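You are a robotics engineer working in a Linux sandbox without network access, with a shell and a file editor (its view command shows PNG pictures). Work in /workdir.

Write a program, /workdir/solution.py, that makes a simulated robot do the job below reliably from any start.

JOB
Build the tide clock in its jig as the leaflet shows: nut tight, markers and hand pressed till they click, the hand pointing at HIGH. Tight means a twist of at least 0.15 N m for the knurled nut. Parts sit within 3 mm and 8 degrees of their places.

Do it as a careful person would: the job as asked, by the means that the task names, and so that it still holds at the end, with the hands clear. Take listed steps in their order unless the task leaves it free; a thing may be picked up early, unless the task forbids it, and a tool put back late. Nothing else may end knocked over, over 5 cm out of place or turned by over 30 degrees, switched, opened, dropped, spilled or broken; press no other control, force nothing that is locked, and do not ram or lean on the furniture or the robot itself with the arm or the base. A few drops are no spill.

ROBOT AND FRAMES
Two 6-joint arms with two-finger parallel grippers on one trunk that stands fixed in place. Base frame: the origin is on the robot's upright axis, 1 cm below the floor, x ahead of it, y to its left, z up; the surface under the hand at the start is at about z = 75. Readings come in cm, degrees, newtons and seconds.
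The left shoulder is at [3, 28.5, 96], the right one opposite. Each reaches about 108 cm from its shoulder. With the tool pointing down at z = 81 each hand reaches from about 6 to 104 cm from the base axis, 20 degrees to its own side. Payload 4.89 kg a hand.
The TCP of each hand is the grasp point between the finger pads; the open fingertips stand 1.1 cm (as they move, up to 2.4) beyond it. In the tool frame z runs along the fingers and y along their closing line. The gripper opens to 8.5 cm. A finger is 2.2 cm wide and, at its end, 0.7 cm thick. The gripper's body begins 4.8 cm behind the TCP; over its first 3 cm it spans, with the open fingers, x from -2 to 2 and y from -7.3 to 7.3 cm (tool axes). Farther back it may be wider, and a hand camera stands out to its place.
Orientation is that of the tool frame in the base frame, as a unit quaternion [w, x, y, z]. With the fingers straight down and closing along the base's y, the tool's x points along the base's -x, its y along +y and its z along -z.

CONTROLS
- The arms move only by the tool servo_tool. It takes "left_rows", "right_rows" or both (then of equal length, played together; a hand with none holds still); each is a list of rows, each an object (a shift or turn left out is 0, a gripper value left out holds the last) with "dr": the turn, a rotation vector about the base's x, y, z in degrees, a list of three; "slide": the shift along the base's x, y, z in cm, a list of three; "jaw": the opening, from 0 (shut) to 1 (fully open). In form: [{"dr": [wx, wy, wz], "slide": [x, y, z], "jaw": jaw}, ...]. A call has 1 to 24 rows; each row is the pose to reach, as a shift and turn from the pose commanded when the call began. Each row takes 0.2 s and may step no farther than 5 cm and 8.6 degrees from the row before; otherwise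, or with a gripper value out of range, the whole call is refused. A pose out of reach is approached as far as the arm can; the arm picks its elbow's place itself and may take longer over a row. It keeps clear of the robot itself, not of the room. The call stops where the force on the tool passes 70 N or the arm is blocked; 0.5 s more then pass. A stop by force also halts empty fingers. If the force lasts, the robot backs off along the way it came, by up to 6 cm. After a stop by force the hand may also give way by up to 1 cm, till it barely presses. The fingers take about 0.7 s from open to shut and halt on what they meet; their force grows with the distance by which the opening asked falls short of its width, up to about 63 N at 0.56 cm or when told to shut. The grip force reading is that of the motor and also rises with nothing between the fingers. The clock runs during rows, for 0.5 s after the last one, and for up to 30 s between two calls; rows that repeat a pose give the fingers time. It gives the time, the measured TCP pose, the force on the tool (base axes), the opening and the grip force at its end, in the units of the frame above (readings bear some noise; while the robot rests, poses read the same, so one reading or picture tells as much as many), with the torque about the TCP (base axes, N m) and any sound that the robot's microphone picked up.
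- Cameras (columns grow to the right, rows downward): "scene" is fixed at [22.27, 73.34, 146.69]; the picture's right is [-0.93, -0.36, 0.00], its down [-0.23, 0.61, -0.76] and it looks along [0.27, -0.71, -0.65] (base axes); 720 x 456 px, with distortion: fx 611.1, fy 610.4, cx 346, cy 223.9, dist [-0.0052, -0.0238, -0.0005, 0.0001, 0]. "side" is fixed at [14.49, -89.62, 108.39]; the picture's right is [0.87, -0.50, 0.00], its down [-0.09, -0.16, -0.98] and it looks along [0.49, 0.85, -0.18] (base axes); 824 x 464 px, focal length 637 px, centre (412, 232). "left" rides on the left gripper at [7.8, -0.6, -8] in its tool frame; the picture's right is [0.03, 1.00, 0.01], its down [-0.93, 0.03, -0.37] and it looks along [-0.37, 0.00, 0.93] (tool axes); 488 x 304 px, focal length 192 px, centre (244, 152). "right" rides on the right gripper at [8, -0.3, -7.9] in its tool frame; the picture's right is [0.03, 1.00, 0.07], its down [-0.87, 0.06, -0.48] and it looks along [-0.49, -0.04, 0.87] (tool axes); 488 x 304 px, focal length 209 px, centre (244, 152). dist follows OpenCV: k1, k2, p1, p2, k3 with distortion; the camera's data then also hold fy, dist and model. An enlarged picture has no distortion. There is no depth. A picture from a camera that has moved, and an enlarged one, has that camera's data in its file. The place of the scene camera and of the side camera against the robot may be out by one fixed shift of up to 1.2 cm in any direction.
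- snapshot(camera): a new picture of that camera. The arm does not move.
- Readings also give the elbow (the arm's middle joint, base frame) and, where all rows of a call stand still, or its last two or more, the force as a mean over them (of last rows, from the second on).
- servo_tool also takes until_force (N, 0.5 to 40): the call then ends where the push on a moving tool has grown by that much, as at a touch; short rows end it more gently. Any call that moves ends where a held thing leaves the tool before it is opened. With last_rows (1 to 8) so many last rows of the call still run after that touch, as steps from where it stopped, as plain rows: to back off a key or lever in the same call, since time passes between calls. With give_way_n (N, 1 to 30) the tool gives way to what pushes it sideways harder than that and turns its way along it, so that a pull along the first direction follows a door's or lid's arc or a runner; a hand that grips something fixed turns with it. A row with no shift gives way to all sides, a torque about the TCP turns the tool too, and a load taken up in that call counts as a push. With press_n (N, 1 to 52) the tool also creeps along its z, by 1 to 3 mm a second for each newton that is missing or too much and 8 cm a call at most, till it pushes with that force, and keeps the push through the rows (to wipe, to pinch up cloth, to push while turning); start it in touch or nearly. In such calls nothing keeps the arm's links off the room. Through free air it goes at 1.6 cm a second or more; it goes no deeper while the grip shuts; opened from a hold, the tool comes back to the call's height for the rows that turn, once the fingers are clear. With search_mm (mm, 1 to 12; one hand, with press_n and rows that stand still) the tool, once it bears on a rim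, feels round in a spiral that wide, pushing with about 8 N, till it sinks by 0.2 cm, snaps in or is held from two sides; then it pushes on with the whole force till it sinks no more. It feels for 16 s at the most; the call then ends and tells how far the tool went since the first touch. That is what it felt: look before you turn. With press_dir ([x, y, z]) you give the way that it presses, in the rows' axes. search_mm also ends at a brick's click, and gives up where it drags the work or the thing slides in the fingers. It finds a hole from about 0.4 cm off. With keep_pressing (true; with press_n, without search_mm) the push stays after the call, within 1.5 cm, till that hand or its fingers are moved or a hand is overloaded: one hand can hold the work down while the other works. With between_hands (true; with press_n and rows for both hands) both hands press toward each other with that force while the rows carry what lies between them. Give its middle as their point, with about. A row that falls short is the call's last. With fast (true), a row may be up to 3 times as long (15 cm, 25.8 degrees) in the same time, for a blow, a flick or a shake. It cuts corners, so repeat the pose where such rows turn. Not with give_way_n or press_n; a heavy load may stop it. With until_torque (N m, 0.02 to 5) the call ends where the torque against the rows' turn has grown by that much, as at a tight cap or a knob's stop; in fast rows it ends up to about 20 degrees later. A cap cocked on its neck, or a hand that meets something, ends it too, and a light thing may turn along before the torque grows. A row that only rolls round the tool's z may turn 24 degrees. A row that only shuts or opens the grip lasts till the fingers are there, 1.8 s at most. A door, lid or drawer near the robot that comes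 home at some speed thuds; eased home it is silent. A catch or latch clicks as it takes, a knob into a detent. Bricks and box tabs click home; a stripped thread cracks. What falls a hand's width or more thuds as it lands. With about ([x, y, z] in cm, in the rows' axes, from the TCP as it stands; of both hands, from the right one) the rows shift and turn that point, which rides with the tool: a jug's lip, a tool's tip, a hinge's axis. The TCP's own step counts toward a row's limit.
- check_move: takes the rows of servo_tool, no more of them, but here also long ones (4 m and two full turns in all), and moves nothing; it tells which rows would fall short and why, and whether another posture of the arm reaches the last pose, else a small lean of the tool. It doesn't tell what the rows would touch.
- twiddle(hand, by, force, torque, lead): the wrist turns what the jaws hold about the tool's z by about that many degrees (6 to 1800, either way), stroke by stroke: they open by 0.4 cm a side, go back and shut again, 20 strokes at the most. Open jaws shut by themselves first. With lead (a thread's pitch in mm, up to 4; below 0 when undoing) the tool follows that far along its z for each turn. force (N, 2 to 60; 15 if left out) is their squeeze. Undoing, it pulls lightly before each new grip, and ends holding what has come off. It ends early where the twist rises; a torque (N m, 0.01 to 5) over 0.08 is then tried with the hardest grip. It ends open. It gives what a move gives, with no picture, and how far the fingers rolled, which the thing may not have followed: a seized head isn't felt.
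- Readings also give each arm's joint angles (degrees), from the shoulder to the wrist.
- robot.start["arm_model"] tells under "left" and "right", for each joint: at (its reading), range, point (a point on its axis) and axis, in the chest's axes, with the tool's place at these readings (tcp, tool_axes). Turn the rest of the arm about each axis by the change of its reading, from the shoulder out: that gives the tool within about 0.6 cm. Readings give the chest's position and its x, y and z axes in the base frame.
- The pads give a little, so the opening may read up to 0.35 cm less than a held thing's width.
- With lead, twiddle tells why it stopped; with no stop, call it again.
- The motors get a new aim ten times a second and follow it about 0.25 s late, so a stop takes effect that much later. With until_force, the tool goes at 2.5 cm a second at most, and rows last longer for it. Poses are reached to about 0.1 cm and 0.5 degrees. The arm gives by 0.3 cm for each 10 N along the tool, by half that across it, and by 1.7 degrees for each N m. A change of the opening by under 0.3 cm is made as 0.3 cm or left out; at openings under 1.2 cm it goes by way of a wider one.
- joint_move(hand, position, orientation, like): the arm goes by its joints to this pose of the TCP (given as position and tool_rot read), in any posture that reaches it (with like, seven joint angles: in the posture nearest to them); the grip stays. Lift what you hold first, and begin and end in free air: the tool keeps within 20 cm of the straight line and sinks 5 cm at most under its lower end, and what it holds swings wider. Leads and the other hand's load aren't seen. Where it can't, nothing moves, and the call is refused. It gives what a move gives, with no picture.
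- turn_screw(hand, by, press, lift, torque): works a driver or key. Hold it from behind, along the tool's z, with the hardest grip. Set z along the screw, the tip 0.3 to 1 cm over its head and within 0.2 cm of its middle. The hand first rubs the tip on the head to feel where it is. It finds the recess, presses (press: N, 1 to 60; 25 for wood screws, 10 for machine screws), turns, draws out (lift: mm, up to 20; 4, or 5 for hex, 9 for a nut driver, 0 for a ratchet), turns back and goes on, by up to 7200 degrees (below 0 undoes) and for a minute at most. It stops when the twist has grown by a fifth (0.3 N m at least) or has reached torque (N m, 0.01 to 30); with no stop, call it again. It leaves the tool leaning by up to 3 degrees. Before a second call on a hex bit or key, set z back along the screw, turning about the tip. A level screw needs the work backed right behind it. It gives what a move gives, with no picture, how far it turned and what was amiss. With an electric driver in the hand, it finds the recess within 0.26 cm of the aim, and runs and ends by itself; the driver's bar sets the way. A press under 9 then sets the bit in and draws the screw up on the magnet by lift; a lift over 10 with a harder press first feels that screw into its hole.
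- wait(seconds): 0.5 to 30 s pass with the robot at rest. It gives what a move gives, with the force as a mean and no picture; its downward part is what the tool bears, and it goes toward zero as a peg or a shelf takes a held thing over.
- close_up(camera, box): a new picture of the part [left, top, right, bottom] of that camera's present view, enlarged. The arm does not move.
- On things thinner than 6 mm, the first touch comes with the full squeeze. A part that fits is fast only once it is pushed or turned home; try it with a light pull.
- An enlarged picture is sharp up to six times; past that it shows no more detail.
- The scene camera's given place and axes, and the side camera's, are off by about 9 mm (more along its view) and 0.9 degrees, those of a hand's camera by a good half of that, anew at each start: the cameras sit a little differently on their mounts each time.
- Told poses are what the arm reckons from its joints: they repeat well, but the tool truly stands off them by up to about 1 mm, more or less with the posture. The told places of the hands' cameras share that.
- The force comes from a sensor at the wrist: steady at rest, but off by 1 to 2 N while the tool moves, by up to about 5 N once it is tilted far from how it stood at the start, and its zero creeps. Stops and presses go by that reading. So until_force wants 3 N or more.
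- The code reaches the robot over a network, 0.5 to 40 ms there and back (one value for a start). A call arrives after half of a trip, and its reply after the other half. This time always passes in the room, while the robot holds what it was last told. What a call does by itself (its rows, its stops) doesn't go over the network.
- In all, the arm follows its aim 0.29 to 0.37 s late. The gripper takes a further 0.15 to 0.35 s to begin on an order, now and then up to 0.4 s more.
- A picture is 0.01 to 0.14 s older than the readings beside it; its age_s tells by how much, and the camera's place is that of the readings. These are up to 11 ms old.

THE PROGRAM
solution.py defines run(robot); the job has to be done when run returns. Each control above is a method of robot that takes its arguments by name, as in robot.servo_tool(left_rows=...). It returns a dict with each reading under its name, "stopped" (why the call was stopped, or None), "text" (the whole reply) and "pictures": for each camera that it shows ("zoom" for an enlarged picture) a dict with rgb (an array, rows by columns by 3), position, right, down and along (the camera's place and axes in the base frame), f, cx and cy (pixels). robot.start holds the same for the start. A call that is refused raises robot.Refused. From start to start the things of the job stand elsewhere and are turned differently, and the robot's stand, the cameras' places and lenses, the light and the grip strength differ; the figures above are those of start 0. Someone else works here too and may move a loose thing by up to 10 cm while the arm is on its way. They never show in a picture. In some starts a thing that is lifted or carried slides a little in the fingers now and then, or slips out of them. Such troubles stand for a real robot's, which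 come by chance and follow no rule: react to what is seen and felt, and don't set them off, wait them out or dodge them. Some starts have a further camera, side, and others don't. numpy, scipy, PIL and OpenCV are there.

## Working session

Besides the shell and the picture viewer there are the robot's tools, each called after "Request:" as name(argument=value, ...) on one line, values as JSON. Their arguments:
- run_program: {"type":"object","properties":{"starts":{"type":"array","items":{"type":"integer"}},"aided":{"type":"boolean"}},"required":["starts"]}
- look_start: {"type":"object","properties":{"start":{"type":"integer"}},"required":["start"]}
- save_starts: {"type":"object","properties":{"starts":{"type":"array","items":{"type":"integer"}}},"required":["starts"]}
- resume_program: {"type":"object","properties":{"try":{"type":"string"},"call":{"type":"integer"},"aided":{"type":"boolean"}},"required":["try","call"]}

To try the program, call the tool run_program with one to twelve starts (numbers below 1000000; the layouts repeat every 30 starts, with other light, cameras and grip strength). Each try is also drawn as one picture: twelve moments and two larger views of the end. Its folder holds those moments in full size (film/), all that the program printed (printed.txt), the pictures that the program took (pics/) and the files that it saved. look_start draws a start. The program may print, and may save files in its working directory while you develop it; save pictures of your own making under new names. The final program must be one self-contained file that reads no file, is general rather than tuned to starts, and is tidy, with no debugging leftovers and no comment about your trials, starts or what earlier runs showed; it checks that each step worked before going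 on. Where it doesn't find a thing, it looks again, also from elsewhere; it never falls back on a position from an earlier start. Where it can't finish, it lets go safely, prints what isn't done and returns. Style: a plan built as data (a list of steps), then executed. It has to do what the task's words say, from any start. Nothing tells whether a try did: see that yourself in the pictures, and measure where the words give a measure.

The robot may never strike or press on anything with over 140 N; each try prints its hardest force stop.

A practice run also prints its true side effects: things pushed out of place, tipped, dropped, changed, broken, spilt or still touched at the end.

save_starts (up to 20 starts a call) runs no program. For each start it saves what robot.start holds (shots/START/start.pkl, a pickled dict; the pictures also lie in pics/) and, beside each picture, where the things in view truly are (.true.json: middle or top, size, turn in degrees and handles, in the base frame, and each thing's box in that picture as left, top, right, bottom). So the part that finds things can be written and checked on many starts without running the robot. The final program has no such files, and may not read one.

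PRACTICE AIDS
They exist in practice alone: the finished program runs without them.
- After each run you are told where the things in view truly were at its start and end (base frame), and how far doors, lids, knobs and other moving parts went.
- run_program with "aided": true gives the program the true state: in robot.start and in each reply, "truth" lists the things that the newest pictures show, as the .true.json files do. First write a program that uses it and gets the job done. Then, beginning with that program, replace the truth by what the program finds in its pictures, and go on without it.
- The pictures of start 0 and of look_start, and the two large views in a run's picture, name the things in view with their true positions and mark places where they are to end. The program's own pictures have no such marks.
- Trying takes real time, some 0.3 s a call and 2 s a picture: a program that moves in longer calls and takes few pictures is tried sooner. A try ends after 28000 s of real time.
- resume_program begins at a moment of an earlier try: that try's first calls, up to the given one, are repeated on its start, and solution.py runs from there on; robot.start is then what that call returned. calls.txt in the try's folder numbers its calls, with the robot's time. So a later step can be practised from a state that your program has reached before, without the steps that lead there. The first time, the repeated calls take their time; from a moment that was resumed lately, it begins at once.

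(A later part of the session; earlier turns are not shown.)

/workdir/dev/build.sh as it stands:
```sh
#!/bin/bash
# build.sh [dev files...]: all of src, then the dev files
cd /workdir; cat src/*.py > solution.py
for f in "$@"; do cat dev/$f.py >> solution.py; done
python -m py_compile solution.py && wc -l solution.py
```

```bash
cd /workdir && cat src/00_head.py src/10_geom.py src/15_shapes.py src/40_arm.py src/45_bench.py
```

```text
"""Builds the tide clock in its jig, as the leaflet on the bench shows."""

import collections
import functools
import itertools

import cv2
import numpy as np
from numpy.linalg import norm
from scipy import ndimage
from scipy.optimize import least_squares
from scipy.spatial.transform import Rotation


class Setback(Exception):
    """A step did not work out; it may be tried again."""


class NoWay(Setback):
    """An arm cannot get where it is wanted; it has not moved."""


# ---------------------------------------------------------------- geometry

X, Y, Z = np.eye(3)
DOWN = np.diag([-1.0, 1.0, -1.0])


def unit(v):
    v = np.asarray(v, float)
    return v / np.maximum(np.linalg.norm(v, axis=-1, keepdims=True), 1e-12)


def turn(vector):
    """The rotation matrix of a rotation vector in degrees."""
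    return cv2.Rodrigues(np.radians(np.asarray(vector, float)))[0]


def turn_between(a, b):
    """The rotation vector, in degrees, that takes orientation a to b."""
    return Rotation.from_matrix(b @ a.T).as_rotvec(degrees=True)


def swing(a, b):
    """The least rotation that takes direction a to direction b."""
    axis = np.cross(a, b)
    if norm(axis) < 1e-9:
        axis = np.cross(a, [0.6, 0.8, 0.01])
    return turn(unit(axis) * angle_between(a, b))


def angle_between(a, b):
    return np.degrees(np.arctan2(norm(np.cross(a, b)), np.dot(a, b)))


def heading(v):
    return np.degrees(np.arctan2(v[1], v[0]))


def wrap(angle):
    return (angle + 180.0) % 360.0 - 180.0


def tool(yaw=0.0, pitch=0.0):
    """Fingers down; a positive pitch raises the camera's side of the hand."""
    return turn(Z * yaw) @ turn(Y * pitch) @ DOWN


def ring(radius, z=0.0, n=36, centre=(0.0, 0.0)):
    a = np.arange(n) * 2 * np.pi / n
    return np.c_[centre[0] + radius * np.cos(a), centre[1] + radius * np.sin(a), np.full(n, z)]


def lathe(*profile):
    return np.vstack([ring(r, z, 48) for r, z in profile])


def box(xs, ys, zs):
    return np.array(list(itertools.product(xs, ys, zs)), float)


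class Pose:
    """Place, orientation and size factor of a thing."""

    def __init__(self, p, R=None, s=1.0):
        self.p = np.array(p, float)
        self.R = np.eye(3) if R is None else np.array(R, float)
        self.s = float(s)

    def world(self, local):
        return self.p + self.s * np.asarray(local, float) @ self.R.T

    def local(self, world):
        return (np.asarray(world, float) - self.p) @ self.R / self.s

    def nudged(self, d):
        """Shifted by d[:3], turned by d[3:6] and grown by the share d[6]."""
        return Pose(self.p + d[:3], turn(d[3:6]) @ self.R, self.s * (1 + d[6]))

    def shifted(self, d):
        return Pose(self.p + d, self.R, self.s)

    def spun(self, angle):
        return Pose(self.p, self.R @ turn(Z * angle), self.s)

    def turned_about(self, local, R):
        """The pose with this orientation in which one of the thing's points stays put."""
        return Pose(self.world(local) - self.s * R @ local, R, self.s)

    def towards(self, other, share):
        return Pose(self.p + share * (other.p - self.p), turn(share * turn_between(self.R, other.R)) @ self.R, self.s)

    def carrying(self, held):
        """The pose of a thing that has the pose `held` in this frame."""
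        return Pose(self.p + self.R @ held.p, self.R @ held.R, held.s)

    def holding(self, thing):
        """The pose of a thing in this frame."""
        return Pose(self.R.T @ (thing.p - self.p), self.R.T @ thing.R, thing.s)

    def holder(self, held):
        """The frame in which this pose reads as `held`."""
        R = self.R @ held.R.T
        return Pose(self.p - R @ held.p, R)

    @property
    def axis(self):
        return self.R[:, 2]

    @property
    def yaw(self):
        return heading(self.R[:, 0])

    @property
    def tilt(self):
        return angle_between(self.axis, Z)


# ---------------------------------------------------------------- the kit's shapes
# In cm at size factor 1. The x axis points to HIGH, the z axis up.

DIAL_HALF, DIAL_THICK, DIAL_RING, HOLE = 9.0, 1.2, 6.9, 0.445      # from the middle of its face
HOURS = ring(DIAL_RING, 0.0, 12) * [1, -1, 1]                       # clockwise from HIGH
DIAL_HOLES = np.vstack([HOURS, np.zeros(3)])
DIAL_BODY = box((-DIAL_HALF, DIAL_HALF), (-DIAL_HALF, DIAL_HALF), (-DIAL_THICK, 0))
PEDESTAL = lathe((7.5, -6), (7.5, -DIAL_THICK))

JIG_HALF, JIG_THICK = 10.84, 1.15                                   # from the middle of its board's top
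POCKET_INNER, POCKET_OUTER, POCKET_HEIGHT, POCKET_GAP = 2.9, 3.79, 0.57, 1.1
JIG_BOARD = box((-JIG_HALF, JIG_HALF), (-JIG_HALF, JIG_HALF), (-JIG_THICK, 0))
JIG_SCREWS = box((-9.81, 9.81), (-9.81, 9.81), (0,))
JIG_POSTS = box((-7.2, 7.2), (-7.2, 7.2), (0,))
JIG_PINS = np.vstack([box((-9.5, 9.5), (-6.83, 6.83), (0,)), box((-6.83, 6.83), (-9.5, 9.5), (0,))])
JIG_FITTINGS = ([box((-POCKET_OUTER, POCKET_OUTER), (-POCKET_OUTER, POCKET_OUTER), (0, POCKET_HEIGHT))]
                + [lathe((0.85, 0), (0.85, 1.6)) + post for post in JIG_POSTS]
                + [lathe((0.42, 0), (0.42, 2.9)) + pin for pin in JIG_PINS])

RACK_DEEP, RACK_WIDE, RACK_THICK = 6.8, 8.8, 1.6                    # from the middle of its block's top
TRAY_END, TRAY_TOP = -12.5, -1.2
RACK_HOLES = box((-4.6, 0, 4.6), (-6.6, -2.2, 2.2, 6.6), (0,))
WASHER_POST = np.array([-10.0, 6.2, -0.2])
RACK_BLOCK = box((-RACK_DEEP, RACK_DEEP), (-RACK_WIDE, RACK_WIDE), (-RACK_THICK, 0))
TRAY = box((TRAY_END, 0), (-RACK_WIDE, RACK_WIDE), (-RACK_THICK, TRAY_TOP))
PEG = [lathe((0.6, -1), (0.6, 0)) + WASHER_POST, lathe((0.3, 0), (0.3, 0.5)) + WASHER_POST]

CASE_HALF, CASE_HEIGHT, THREAD_TOP, SPINDLE_TOP = 2.8, 1.6, 3.9, 4.87  # from the middle of its foot
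CASE = box((-CASE_HALF, CASE_HALF), (-CASE_HALF, CASE_HALF), (0, CASE_HEIGHT))
HANGER = box((CASE_HALF, 5.2), (-0.9, 0.9), (0.2, 0.35))
THREAD = lathe((0.4, CASE_HEIGHT), (0.4, THREAD_TOP - 0.17), (0.28, THREAD_TOP))
SPINDLE = lathe((0.2, THREAD_TOP), (0.2, SPINDLE_TOP - 0.06), (0.14, SPINDLE_TOP))

WASHER_RADIUS, WASHER_THICK = 1.01, 0.18
WASHER = lathe((WASHER_RADIUS, 0), (WASHER_RADIUS, WASHER_THICK))
NUT_RADIUS, NUT_THICK = 1.1, 0.8
NUT = lathe((NUT_RADIUS - 0.05, 0), (NUT_RADIUS, 0.07), (NUT_RADIUS, NUT_THICK - 0.07), (NUT_RADIUS - 0.05, NUT_THICK))

HEAD_RADIUS, HEAD_HEIGHT, STEM_RADIUS, STEM_LENGTH = 0.85, 1.4, 0.4, 0.95  # from under its head
HEAD = lathe((HEAD_RADIUS, 0), (HEAD_RADIUS, 0.87), (0.7, 1.24), (0.31, HEAD_HEIGHT))
STEM = lathe((STEM_RADIUS, 0), (STEM_RADIUS, 0.09 - STEM_LENGTH), (0.31, -STEM_LENGTH))

HUB_RADIUS, HUB_HEIGHT = 0.7, 1.37                                  # from the middle of its hub's foot
HUB = lathe((HUB_RADIUS, 0), (HUB_RADIUS, 1.12), (0.41, 1.3), (0.05, HUB_HEIGHT))
POINTER = np.vstack([box((0.5,), (-0.35, 0.35), (0, 0.2)), box((5.33,), (-0.105, 0.105), (0, 0.2))])
TAIL = np.vstack([box((-0.5,), (-0.3, 0.3), (0, 0.2)), box((-1.83,), (-0.48, 0.48), (0, 0.2))])

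BODIES = {"movement": [CASE, HANGER, THREAD, SPINDLE], "dial": [DIAL_BODY], "washer": [WASHER],
          "nut": [NUT], "marker": [HEAD, STEM], "hand": [HUB, POINTER, TAIL]}
MIDDLES = {"movement": Z * 0.8, "washer": Z * 0.1, "nut": Z * 0.45, "marker": Z * 0.6, "hand": Z * 0.6}
LUMP = lathe((1.1, -1), (1.1, 1))                                   # a loose thing not yet made out

TOLD_TABLE = 75.0
TOP = box((20, 200), (-200, 200), (-50, 0))
TRUNK = box((-20, 15), (-56, 56), (80, 96))
KEEP_OUT = [box((36, 90), (-150, 150), (-5, 120)),                  # from the jig: the wall
            box((-40, 40), (-150, -56), (-5, 18))]                  # and the neighbour's work
NEIGHBOURS_EASEL = np.array([10.0, -68.0, -1.0])
SCRAP_HEIGHT = 2.4

LEAFLET_LEAN = 60.0                                                 # from the middle of its foot, x up the sheet
EASEL = box((0, 31), (-21.2, 21.2), (-12, 0))
SHEET = np.array([[0.8, -21, 0], [30.8, -21, 0], [30.8, 21, 0], [0.8, 21, 0]])
PLAN_MIDDLE, PLAN_HALF, PLAN_RING = np.array([5.3, -12.6, 0]), 3.43, 2.2   # its view from above
ICONS = [box((18.15,), right + np.array([0, 2.75, 5.5]), (0,)) for right in (1.0, -9.1, -19.1)]  # of the marker steps

TINTS = {"blue marker": (-0.45, 0.68), "aqua marker": (-0.58, 0.05), "green marker": (-0.74, -0.54),
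         "white marker": (0.0, 0.0), "brown marker": (0.52, -0.52), "washer": (0.0, 0.05), "nut": (0.3, -1.0),
         "hand": (1.25, -0.08), "stem": (0.2, -0.55)}


# ---------------------------------------------------------------- arms

UPPER_ARM, FOREARM, WRIST_SIDE, WRIST_LINK, HAND_LENGTH = 42.5, 39.2, 13.4, 10.0, 24.2
FULL_OPENING = 8.5


def fingertip(opening):
    """How far the fingertips stand beyond the TCP at this opening."""
    return np.sqrt(5.7 ** 2 - (opening / 2 - 0.55) ** 2) - 3.27


def pad_rim(opening):
    """The rim of a finger pad, with its rounded corners, midway between the fingers."""
    arc, tip = np.radians(np.linspace(0, 90, 16)), fingertip(opening)
    half = np.vstack([np.c_[np.linspace(0, 0.75, 16), np.full(16, tip)],
                      np.c_[0.75 + 0.35 * np.sin(arc), tip - 0.35 + 0.35 * np.cos(arc)],
                      np.c_[np.full(50, 1.1), np.linspace(tip - 0.35, tip - 3.0, 50)]])
    return np.insert(np.vstack([half, half * [-1, 1]]), 1, 0.0, axis=1)


def pinch(point, R, dip, width):
    """The pose at which the pads reach `dip` below a point and are centred on it at its level."""
    rim, ahead = pad_rim(width) @ R.T, np.cross(R[:, 1], Z)
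    level = rim[:, 2].min() + dip
    chord = rim[rim[:, 2] <= level + 1e-3] @ ahead
    return Pose(point - level * Z - ahead * (chord.min() + chord.max()) / 2, R)


class Arm:
    def __init__(self, rig, side):
        self.rig, self.side = rig, side
        self.sign = 1.0 if side == "left" else -1.0
        self.shoulder = np.array([6.0, 42.0 * self.sign, 96.0])
        self.mount, self.white, self.calibrated = np.zeros(6), np.zeros(2), False
        self.aim = self.pose
        self.held = self.dial = None
        view = View(rig.robot.snapshot(camera=side)["pictures"][side])
        self.bracket, self.focal, self.frame = self.pose.holding(view.told), view.f, view.size

    @property
    def pose(self):
        w, x, y, z = self.rig.state[self.side + "_tool_rot"]
        return Pose(self.rig.state[self.side + "_position"], Rotation.from_quat([x, y, z, w]).as_matrix())

    @property
    def force(self):
        return np.array(self.rig.state[self.side + "_force"], float)

    @property
    def torque(self):
        return np.array(self.rig.state[self.side + "_ft_torque"], float)

    @property
    def opening(self):
        return float(self.rig.state[self.side + "_width"])

    @property
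    def camera(self):
        """The hand camera in the tool's frame."""
        return self.bracket.carrying(Pose(self.mount[:3], turn(self.mount[3:])))

    def wrist(self, p, axis):
        """The wrist's middle, the normal of the arm's plane and the way the wrist link points."""
        middle = p - HAND_LENGTH * axis
        out = middle - self.shoulder
        lean = np.arcsin(min(1.0, WRIST_SIDE / max(norm(out[:2]), 1e-6)))
        pan = np.arctan2(out[1], out[0]) + self.sign * lean
        normal = np.array([-np.sin(pan), np.cos(pan), 0.0])
        return middle, normal, unit(np.cross(axis, normal))

    def roll(self, pose):
        link = self.wrist(pose.p, pose.axis)[2]
        return np.degrees(np.arctan2(link @ pose.R[:, 1], -link @ pose.R[:, 0]))

    def rolled(self, p, axis, roll):
        link = self.wrist(p, axis)[2]
        return Pose(p, np.array([-link, np.cross(link, axis), axis]).T @ turn(Z * roll))

    def reaches(self, pose):
        middle, normal, link = self.wrist(pose.p, pose.axis)
        out = middle - WRIST_LINK * link - self.shoulder
        ahead = out @ np.cross(normal, Z)
        return (ahead > 4.0 and 14.0 < np.hypot(ahead, out[2]) < UPPER_ARM + FOREARM - 1.0
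                and norm((middle - self.shoulder)[:2]) > WRIST_SIDE + 4.0
                and abs(self.roll(pose)) < 170.0 and abs(normal @ pose.axis) < 0.94)

    def spheres(self, pose, opening):
        """Middles and radii of balls that fill the hand, its camera and the wrist."""
        balls = hand_balls(round(opening, 1))
        middle, normal, link = self.wrist(pose.p, pose.axis)
        knuckle = middle - WRIST_LINK * link
        forearm = knuckle + self.sign * WRIST_SIDE * normal
        camera = pose.carrying(self.bracket).world(box((-1.2, 1.2), (-0.3, 0.3), (-1.5, -3.5)))
        wrist = [middle + pose.axis, middle - 2 * pose.axis, knuckle, knuckle - 2 * link, forearm]
        return (np.vstack([pose.world(balls[:, :3]), camera, wrist]),
                np.r_[balls[:, 3], np.full(len(camera), 2.3), np.full(len(wrist), 6.0)])

    def path(self, start, goal, stride=4.0, sweep=8.0):
        """Rows from one pose to another that keep the last joint within its range."""
        tilt = turn_between(np.eye(3), swing(start.axis, goal.axis))
        first, last = self.roll(start), self.roll(goal)
        count = max(1, int(np.ceil(norm(goal.p - start.p) / stride)))
        while True:
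            poses = [self.rolled(start.p + t * (goal.p - start.p), turn(t * tilt) @ start.axis,
                                 first + t * (last - first)) for t in np.arange(1, count + 1) / count]
            widest = max(norm(turn_between(a.R, b.R)) for a, b in zip([start] + poses, poses))
            if widest <= sweep:
                return poses
            if count > 150:
                raise Setback("no smooth path for the %s arm" % self.side)
            count = int(np.ceil(count * min(widest / sweep, 12.0)))

    def through(self, goals, stride=4.0, sweep=8.0):
        return [pose for a, b in zip((self.aim,) + goals, goals) for pose in self.path(a, b, stride, sweep)]

    def go(self, *goals, stride=4.0, sweep=8.0, opening=None, **options):
        poses = self.through(goals, stride, sweep)
        return self.rig.play({self: poses + poses[-1:]}, opening, **options)

    def shift(self, d, **options):
        return self.go(self.aim.shifted(d), **options)

    def set_jaws(self, opening):
        return self.rig.play({self: [self.aim]}, opening)

    def picture(self, around=None, size=0.0):
        """The whole view, or a close-up that is `size` cm high at the given point."""
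        robot = self.rig.robot
        if around is None:
            picture = robot.snapshot(camera=self.side)["pictures"][self.side]
        else:
            c = self.pose.carrying(self.camera).local(around)
            depth, whole = max(c[2], 3.0), self.frame
            half = whole / 2 * np.clip(self.focal * size / depth / whole[1], 1 / 6, 1)
            middle = np.clip(whole / 2 + self.focal * c[:2] / depth, half, whole - half)
            corners = [float(v) for v in np.r_[middle - half, middle + half]]
            picture = robot.close_up(camera=self.side, box=corners)["pictures"]["zoom"]
        view = View(picture, self.mount, self.white)
        hand = view.told.holder(self.bracket)
        for part in finger_boxes(self.opening):
            view.hide(hand.world(box(*part)), int(0.03 * view.f / 12) + 1)
        return view


def finger_boxes(opening):
    """The pads, their backs and the links of both fingers, as x, y and z ranges in the tool's frame."""
    tip, half = fingertip(opening), opening / 2
    parts = [((-1.1, 1.1), (half, half + 0.7), (tip - 3.8, tip)),
             ((-0.8, 0.8), (half + 0.7, half + 1.35), (tip - 3.8, tip - 0.55)),
             ((-1.5, 1.5), (half + 0.05, half + 3.3), (tip - 5.6, tip - 3.8)),
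             ((-2.0, 2.0), (0.0, min(half + 6.3, 7.4)), (-9.0, tip - 5.6))]
    return [(xs, (side * ys[0], side * ys[1]), zs) for xs, ys, zs in parts for side in (1, -1)]


@functools.lru_cache(maxsize=None)
def hand_balls(opening):
    """Rows of x, y, z and radius that fill the gripper, in the tool's frame."""
    balls = [[0.0, 0.0, z, 4.4] for z in np.arange(-9.0, -22.0, -3.0)]
    for ranges in finger_boxes(opening):
        radius = np.ptp(ranges, axis=1).min() / 2
        steps = [np.linspace(min(r) + radius, max(r) - radius, int(np.ptp(r) / radius - 0.5)) for r in ranges]
        balls += [[*point, radius] for point in itertools.product(*steps)]
    return np.array(balls)


class Rig:
    """The robot with its newest readings."""

    def __init__(self, robot):
        self.robot, self.state, self.clicks = robot, robot.start, 0
        self.left, self.right = Arm(self, "left"), Arm(self, "right")
        self.arms = (self.left, self.right)
        self.mishaps = (Setback, robot.Refused, ValueError, IndexError, cv2.error)

    def call(self, control, **arguments):
        self.state = getattr(self.robot, control)(**arguments)
        self.clicks += any(sound in str(self.state.get("heard")) for sound in ("snap", "click"))
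        return self.state

    def can_follow(self, paths):
        """Whether the arms can run through their poses, keeping clear of the robot itself."""
        orders = {arm.side + "_rows": rows(arm.aim, thinned(poses, 24)) for arm, poses in paths.items()}
        return "every row is in reach" in self.robot.check_move(**orders)["text"]

    def play(self, paths, opening=None, **options):
        """Runs the arms through their poses; returns whether they got to the end without a stop."""
        count = max(len(poses) for poses in paths.values())
        for begin in range(0, count, 22):
            orders = {}
            for arm, poses in paths.items():
                part = [poses[min(k, len(poses) - 1)] for k in range(begin, min(begin + 22, count))]
                orders[arm.side + "_rows"] = rows(arm.aim, part, opening)
                arm.aim = part[-1]
            reply = self.call("servo_tool", **orders, **options)
            if reply["stopped"] or "out of reach" in reply["text"]:
                for arm in paths:
                    arm.aim = arm.pose
                return False
        return True


def thinned(poses, count):
    return [poses[(k * len(poses) - 1) // count] for k in range(1, count + 1)]


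def rows(start, poses, opening=None):
    """Poses as shifts and turns from a start; the turns run on past half a circle."""
    found, last = [], np.zeros(3)
    for pose in poses:
        angle = turn_between(start.R, pose.R)
        last = min(angle, angle - 360 * unit(angle), key=lambda way: norm(way - last))
        found.append({"slide": (pose.p - start.p).tolist(), "dr": last.tolist()})
        if opening is not None:
            found[-1]["jaw"] = float(np.clip(opening / FULL_OPENING, 0, 1))
    return found


# ---------------------------------------------------------------- the bench and moving about on it

DETOURS = ((0, None), (0, 0), (0, 3), (0, 7), (8, 7), (0, 14), (16, 12), (8, 22), (24, 18))  # cm inward, cm upward


class Obstacles:
    """Convex bodies as prisms in their own frames; turned bodies count as cylinders."""

    def __init__(self, bodies):
        self.p = np.array([pose.world((body.min(0) + body.max(0)) / 2) for pose, body in bodies])
        self.R = np.array([pose.R for pose, _ in bodies])
        self.halves = np.array([pose.s * np.ptp(body, axis=0) / 2 for pose, body in bodies])[:, None]
        self.rounding = self.halves[..., 0] * np.array([[len(body) > 16] for _, body in bodies])

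    def distance(self, points):
        q = np.abs((points - self.p[:, None]) @ self.R) - self.halves
        x, y, z = q[..., 0] + self.rounding, q[..., 1] + self.rounding, q[..., 2]
        side = np.hypot(np.maximum(x, 0), np.maximum(y, 0)) + np.minimum(np.maximum(x, y), 0) - self.rounding
        return (np.hypot(np.maximum(side, 0), np.maximum(z, 0)) + np.minimum(np.maximum(side, z), 0)).min(0)

    def gaps(self, arm, pose, opening):
        """How far each piece of the arm stays off; the bulkier ones are given a wider berth."""
        points, radii = arm.spheres(pose, opening)
        return self.distance(points) - radii - 0.25 * np.maximum(radii - 0.35, 0)

    def room(self, arm, pose, opening):
        return self.gaps(arm, pose, opening).min()

    def crowding(self, arm, pose, opening):
        """How tight a pose is that is come to from above; infinite where it cannot be had."""
        if not (arm.reaches(pose) and arm.reaches(pose.shifted(4 * Z))):
            return np.inf
        gaps = self.gaps(arm, pose.shifted(0.25 * Z), opening)
        return np.exp(-2 * gaps).sum() if gaps.min() > 0.1 else np.inf

    def top(self, point):
        """The height of the highest surface below a point."""
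        heights = point[2] - np.arange(0, 12, 0.01)
        inside = self.distance(np.c_[np.tile(point[:2], (len(heights), 1)), heights]) <= 0
        return heights[inside.argmax()]


class Bench:
    """The robot and all that it has found out about its workplace."""

    def __init__(self, robot):
        self.rig = Rig(robot)
        self.left, self.right = self.rig.arms
        self.table, self.scale = TOLD_TABLE, 1.0
        self.dial = self.pedestal = self.jig = self.rack = self.leaflet = self.scrap_tray = None
        self.parts, self.spots = [], []
        self.arm, self.last_seen, self.bad_grasps = self.left, None, []

    @property
    def ground(self):
        """The jig's frame at the level of the bench top."""
        return Pose(np.r_[self.jig.p[:2], self.table], self.jig.R)

    def seat(self, place):
        """The pose of a part at a place on the dial, or with no place in the jig's pocket."""
        return self.jig if place is None else Pose(self.dial.world(place), self.dial.R, self.scale)

    def floors(self):
        """The level things on which a part may lie, as far as they are known."""
        things = [(Pose(Z * self.table), TOP), (self.pedestal, PEDESTAL), (self.dial, DIAL_BODY),
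                  (self.jig, JIG_BOARD), (self.rack, RACK_BLOCK), (self.rack, TRAY)]
        return [(pose, body) for pose, body in things if pose]

    def furniture(self):
        room = self.jig and Pose(self.jig.p, self.jig.R)
        easel = room and room.carrying(Pose(NEIGHBOURS_EASEL, turn(-LEAFLET_LEAN * Y)))
        things = [(self.jig, JIG_FITTINGS), (room, KEEP_OUT), (self.rack, PEG), (self.leaflet, [EASEL]),
                  (easel, [EASEL]), (Pose(np.zeros(3)), [TRUNK])]
        return (self.floors() + [(pose, body) for pose, bodies in things if pose for body in bodies]
                + [self.scrap_tray] * bool(self.scrap_tray))

    def obstacles(self, without=None):
        """All that stands fast: the furniture, the parts that are known and those seated in the rack."""
        bodies = [(part.pose, body) for part in self.parts for body in BODIES[part.kind]
                  if part is not without and part.grip is None]
        bodies += [(spot.seat.pose, BODIES[spot.seat.kind][0]) for spot in self.spots if spot.seat]
        return Obstacles(bodies + [(pose, body) for pose, body in self.furniture() if body is not without])

    def litter(self):
        """The loose things, which would give way to a touch."""
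        spots = [spot for spot in self.spots if spot.strength > 0.3 and not spot.seat and not spot.vain_looks]
        return Obstacles([(Pose(np.zeros(3)), TRUNK)] + [(Pose(spot.p), LUMP) for spot in spots])

    def route(self, arm, goal, opening):
        """The corners of the ways to a goal that are clear and within reach, the roomy and low ones first."""
        fields, start = (self.obstacles(), self.litter()), arm.aim
        load = arm.held.grip.world(np.vstack(BODIES[arm.held.kind])) if arm.held else np.zeros((1, 3))

        def room(pose):
            return min(min(field.room(arm, pose, opening), field.distance(pose.world(load)).min()) for field in fields)

        ends = [(end, room(end)) for end in (start, goal)]

        def berth(pose):
            """The room at a pose, which counts as ample where it grows on the way from a tight end."""
            spare = room(pose) if arm.reaches(pose) else -np.inf
            needed = min(given - 0.2 * abs(given) - 0.05 + 0.15 * norm(pose.p - end.p)
                         + 0.02 * norm(turn_between(pose.R, end.R)) for end, given in ends)
            return np.inf if spare > needed else spare

        inward, narrow = unit((arm.shoulder + [35, -15 * arm.sign, 0] - (start.p + goal.p) / 2) * [1, 1, 0]), []
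        for pull, rise in DETOURS:
            corners = [start, goal]
            if rise is not None:
                top = max(start.p[2], goal.p[2]) + rise
                corners[1:1] = [Pose(np.r_[pose.p[:2], top] + pull * inward, pose.R) for pose in corners]
            way = [pose for a, b in zip(corners, corners[1:]) for pose in arm.path(a, b, 1.5)]
            berths = list(itertools.takewhile(lambda spare: spare > 0.4, map(berth, way)))
            if len(berths) == len(way) and min(berths) > 1.5:
                yield tuple(corners[1:])
            elif len(berths) == len(way):
                narrow.append((min(berths), tuple(corners[1:])))
        yield from (corners for _, corners in sorted(narrow, key=lambda entry: -entry[0]))

    def hover(self, arm, poses, height, opening=None):
        """Brings the tool to this height over the first of the poses that it can get to, and returns that pose."""
        for pose in itertools.islice(poses, 12):
            goal = pose.shifted(height * Z)
            for corners in itertools.islice(self.route(arm, goal, max(arm.opening, opening or 0.0)), 4):
                if self.rig.can_follow({arm: arm.through(corners + (pose,))}):
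                    if not arm.go(*corners, opening=opening) or norm(arm.pose.p - goal.p) > 0.6:
                        arm.aim = arm.pose
                        raise Setback("the %s arm was stopped on its way" % arm.side)
                    arm.aim = arm.aim.towards(arm.pose, 0.3)
                    return pose
        raise NoWay("no clear way for the %s arm" % arm.side)

    def travel(self, arm, goal, opening=None):
        self.hover(arm, [goal], 0.0, opening)

    def park(self, arm):
        rest = Pose([40.0, 70.0 * arm.sign, 114.0], tool(30 * arm.sign))
        if norm(arm.pose.p - rest.p) > 2.0:
            self.travel(arm, rest)

    def look(self, arm, point, distance, size, side=Z, yaw=None, shun=None):
        """A close-up of a point from about this distance, as nearly from the given side as may be.

        The hand turns as little as it can, or else to about `yaw`; `shun` is a side to keep away from.
        """
        obstacles, stations = self.obstacles(), []
        sight = turn(-17 * Y) @ Z
        for spin, pitch, farther in itertools.product(range(-180, 180, 20), range(-43, 48, 10), (0, 8)):
            R = tool(spin, pitch)
            pose = Pose(point - R @ (arm.camera.p + (distance + farther) * sight), R)
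            if arm.reaches(pose):
                cost = angle_between(-R @ sight, side) + abs(pitch) / 5 + 2 * farther
                cost += abs(arm.roll(pose) - arm.roll(arm.aim)) / 20 if yaw is None else abs(wrap(spin - yaw)) / 2
                cost += 0 if shun is None else 4 * max(0.0, 28 - angle_between(-R @ sight, shun))
                stations.append((cost, pose))
        clear = (pose for _, pose in sorted(stations, key=lambda s: s[0])
                 if obstacles.room(arm, pose, FULL_OPENING) > 1.0)
        self.hover(arm, clear, 0.0, FULL_OPENING)
        return arm.picture(point, size)

    def touch(self, arm, point, part=None):
        """Sets the shut fingers on what lies at about this point; returns the height of its top."""
        obstacles = self.obstacles(part)
        clear = (pose for pose in fingertip_poses(arm, point) if obstacles.room(arm, pose.shifted(0.6 * Z), 0.0) > 0.5)
        pose = self.hover(arm, clear, 2.2, 0.0)
        if arm.go(pose.shifted(-0.8 * Z), stride=0.2, until_force=4):
            raise Setback("nothing was felt where something should be")
        return arm.pose.world(pad_rim(0.0))[:, 2].min()


def fingertip_poses(arm, point):
    """Poses within reach that set the shut fingers on a point, the most upright and nearest first."""
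    poses = [(abs(pitch), pinch(point, tool(yaw, pitch), 0.0, 0.0))
             for pitch in (0, -10, 10, -20, 20, -30, 30) for yaw in range(-180, 180, 15)]
    poses.sort(key=lambda entry: entry[0] + abs(arm.roll(entry[1]) - arm.roll(arm.aim)) / 40)
    return (pose for _, pose in poses if arm.reaches(pose.shifted(-2 * Z)) and arm.reaches(pose.shifted(4 * Z)))
```

```bash
cd /workdir && dev/build.sh trace full a2 && cat dev/trace.py dev/full.py
```

```text
2305 solution.py

# ---- dev tracing
import pickle as _pk, io as _io, time as _time, traceback as _tb
np.set_printoptions(precision=2,suppress=True,linewidth=250)
_LOG=open('log.txt','w'); NCALL=[0]; VERB=[True]; _T=[0.0]
def note(*a):
    print(f'#{NCALL[0]}',*[f'{x:.3f}' if isinstance(x,(float,np.floating)) else x for x in a],file=_LOG,flush=True)
def where(e): return ' '.join(f.name for f in _tb.extract_tb(e.__traceback__)[1:])
class _Proxy:
    def __init__(s,r): s._r=r; s.start=r.start; s.Refused=r.Refused
    def __getattr__(s,n):
        f=getattr(s._r,n)
        def g(**k):
            dt=_time.process_time()-_T[0]
            if dt>4: note('  . cpu',dt)
            NCALL[0]+=1
            try: r=f(**k)
            finally: _T[0]=_time.process_time()
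            if n in('snapshot','close_up'): note('  . pic',k.get('camera'))
            if n=='check_move' and 'every row is in reach' not in r['text']: note('  . check',r['text'][:200].replace('\n',' '))
            return r
        return g
_call=Rig.call
def _tcall(self,control,**kw):
    r=_call(self,control,**kw)
    extra={k:v for k,v in r.items() if not k.startswith(('left_','right_','chest','left j','right j')) and k not in('text','pictures','truth','time_s') and v is not None}
    if extra.get('stopped'): extra={k:v for k,v in extra.items() if not k.startswith('stopped ')};extra['stopped']=extra['stopped'].replace('the force on the tool changed by as much as was asked','FORCE').split('; the commanded')[0]
    o={k:v for k,v in kw.items() if not k.endswith('_rows')}
    s=f"  . t{r['time_s']} {control if control!='servo_tool' else ''} {o or ''}"
    for a in self.arms:
        if a.side+'_rows' in kw or kw.get('hand')==a.side: s+=f" {a.side[0].upper()}{a.pose.p} F{a.force} T{a.torque} w{a.opening} g{r[a.side+'_grasp_force']}"
    if any(k not in('stopped','heard') for k in extra) and control=='servo_tool': s='!!'+s
    note(s,extra or '')
    return r
Rig.call=_tcall
Pose.__repr__=lambda s:f"<{s.p} "+(f"axis{heading(s.axis):.0f}" if 12<s.tilt<168 else f"yaw{s.yaw:.1f}")+f" tilt{s.tilt:.1f}>"
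class _P(_pk.Pickler):
    def persistent_id(s,o):
        if isinstance(o,_Proxy): return 'robot'
        if isinstance(o,type) and globals().get(o.__name__) is o and o.__module__==Pose.__module__: return o.__name__
def checkpoint(bench,tag,**more):
    st=bench.rig.state; bench.rig.state=None
    with open(f'ck_{NCALL[0]}_{tag}.pkl','wb') as f: _P(f,protocol=1).dump(dict(bench=bench,n=NCALL[0],**more))
    bench.rig.state=st; note('CHECKPOINT',tag)
def restore(robot,blob):
    class U(_pk.Unpickler):
        def persistent_load(s,k): return robot if k=='robot' else globals()[k]
    d=U(_io.BytesIO(blob)).load(); d['bench'].rig.state=robot.start; NCALL[0]=d['n']
    return d
Part.seat=Part.clicks=None
_BLOB=None
def run(robot):
    robot=_Proxy(robot);k0=0
    try:
        if _BLOB:
            import base64;d=restore(robot,base64.b64decode(_BLOB));b,steps,k0=d['bench'],d['steps'],d.get('k',0)
        else:
            b=Bench(robot);steps=persist(b,'stock',take_stock,());note(steps)
        for k,step in enumerate(assembly(steps)):
            if k<k0: continue
            if k>=globals().get('_STOP',99): break
            checkpoint(b,str(k),steps=steps,k=k);note('STEP',step[0])
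            persist(b,*step)
        else: print('DONE');note('DONE')
        for a in b.rig.arms: b.park(a)
    except Exception: note(_tb.format_exc()); print(_tb.format_exc()[-400:])
```

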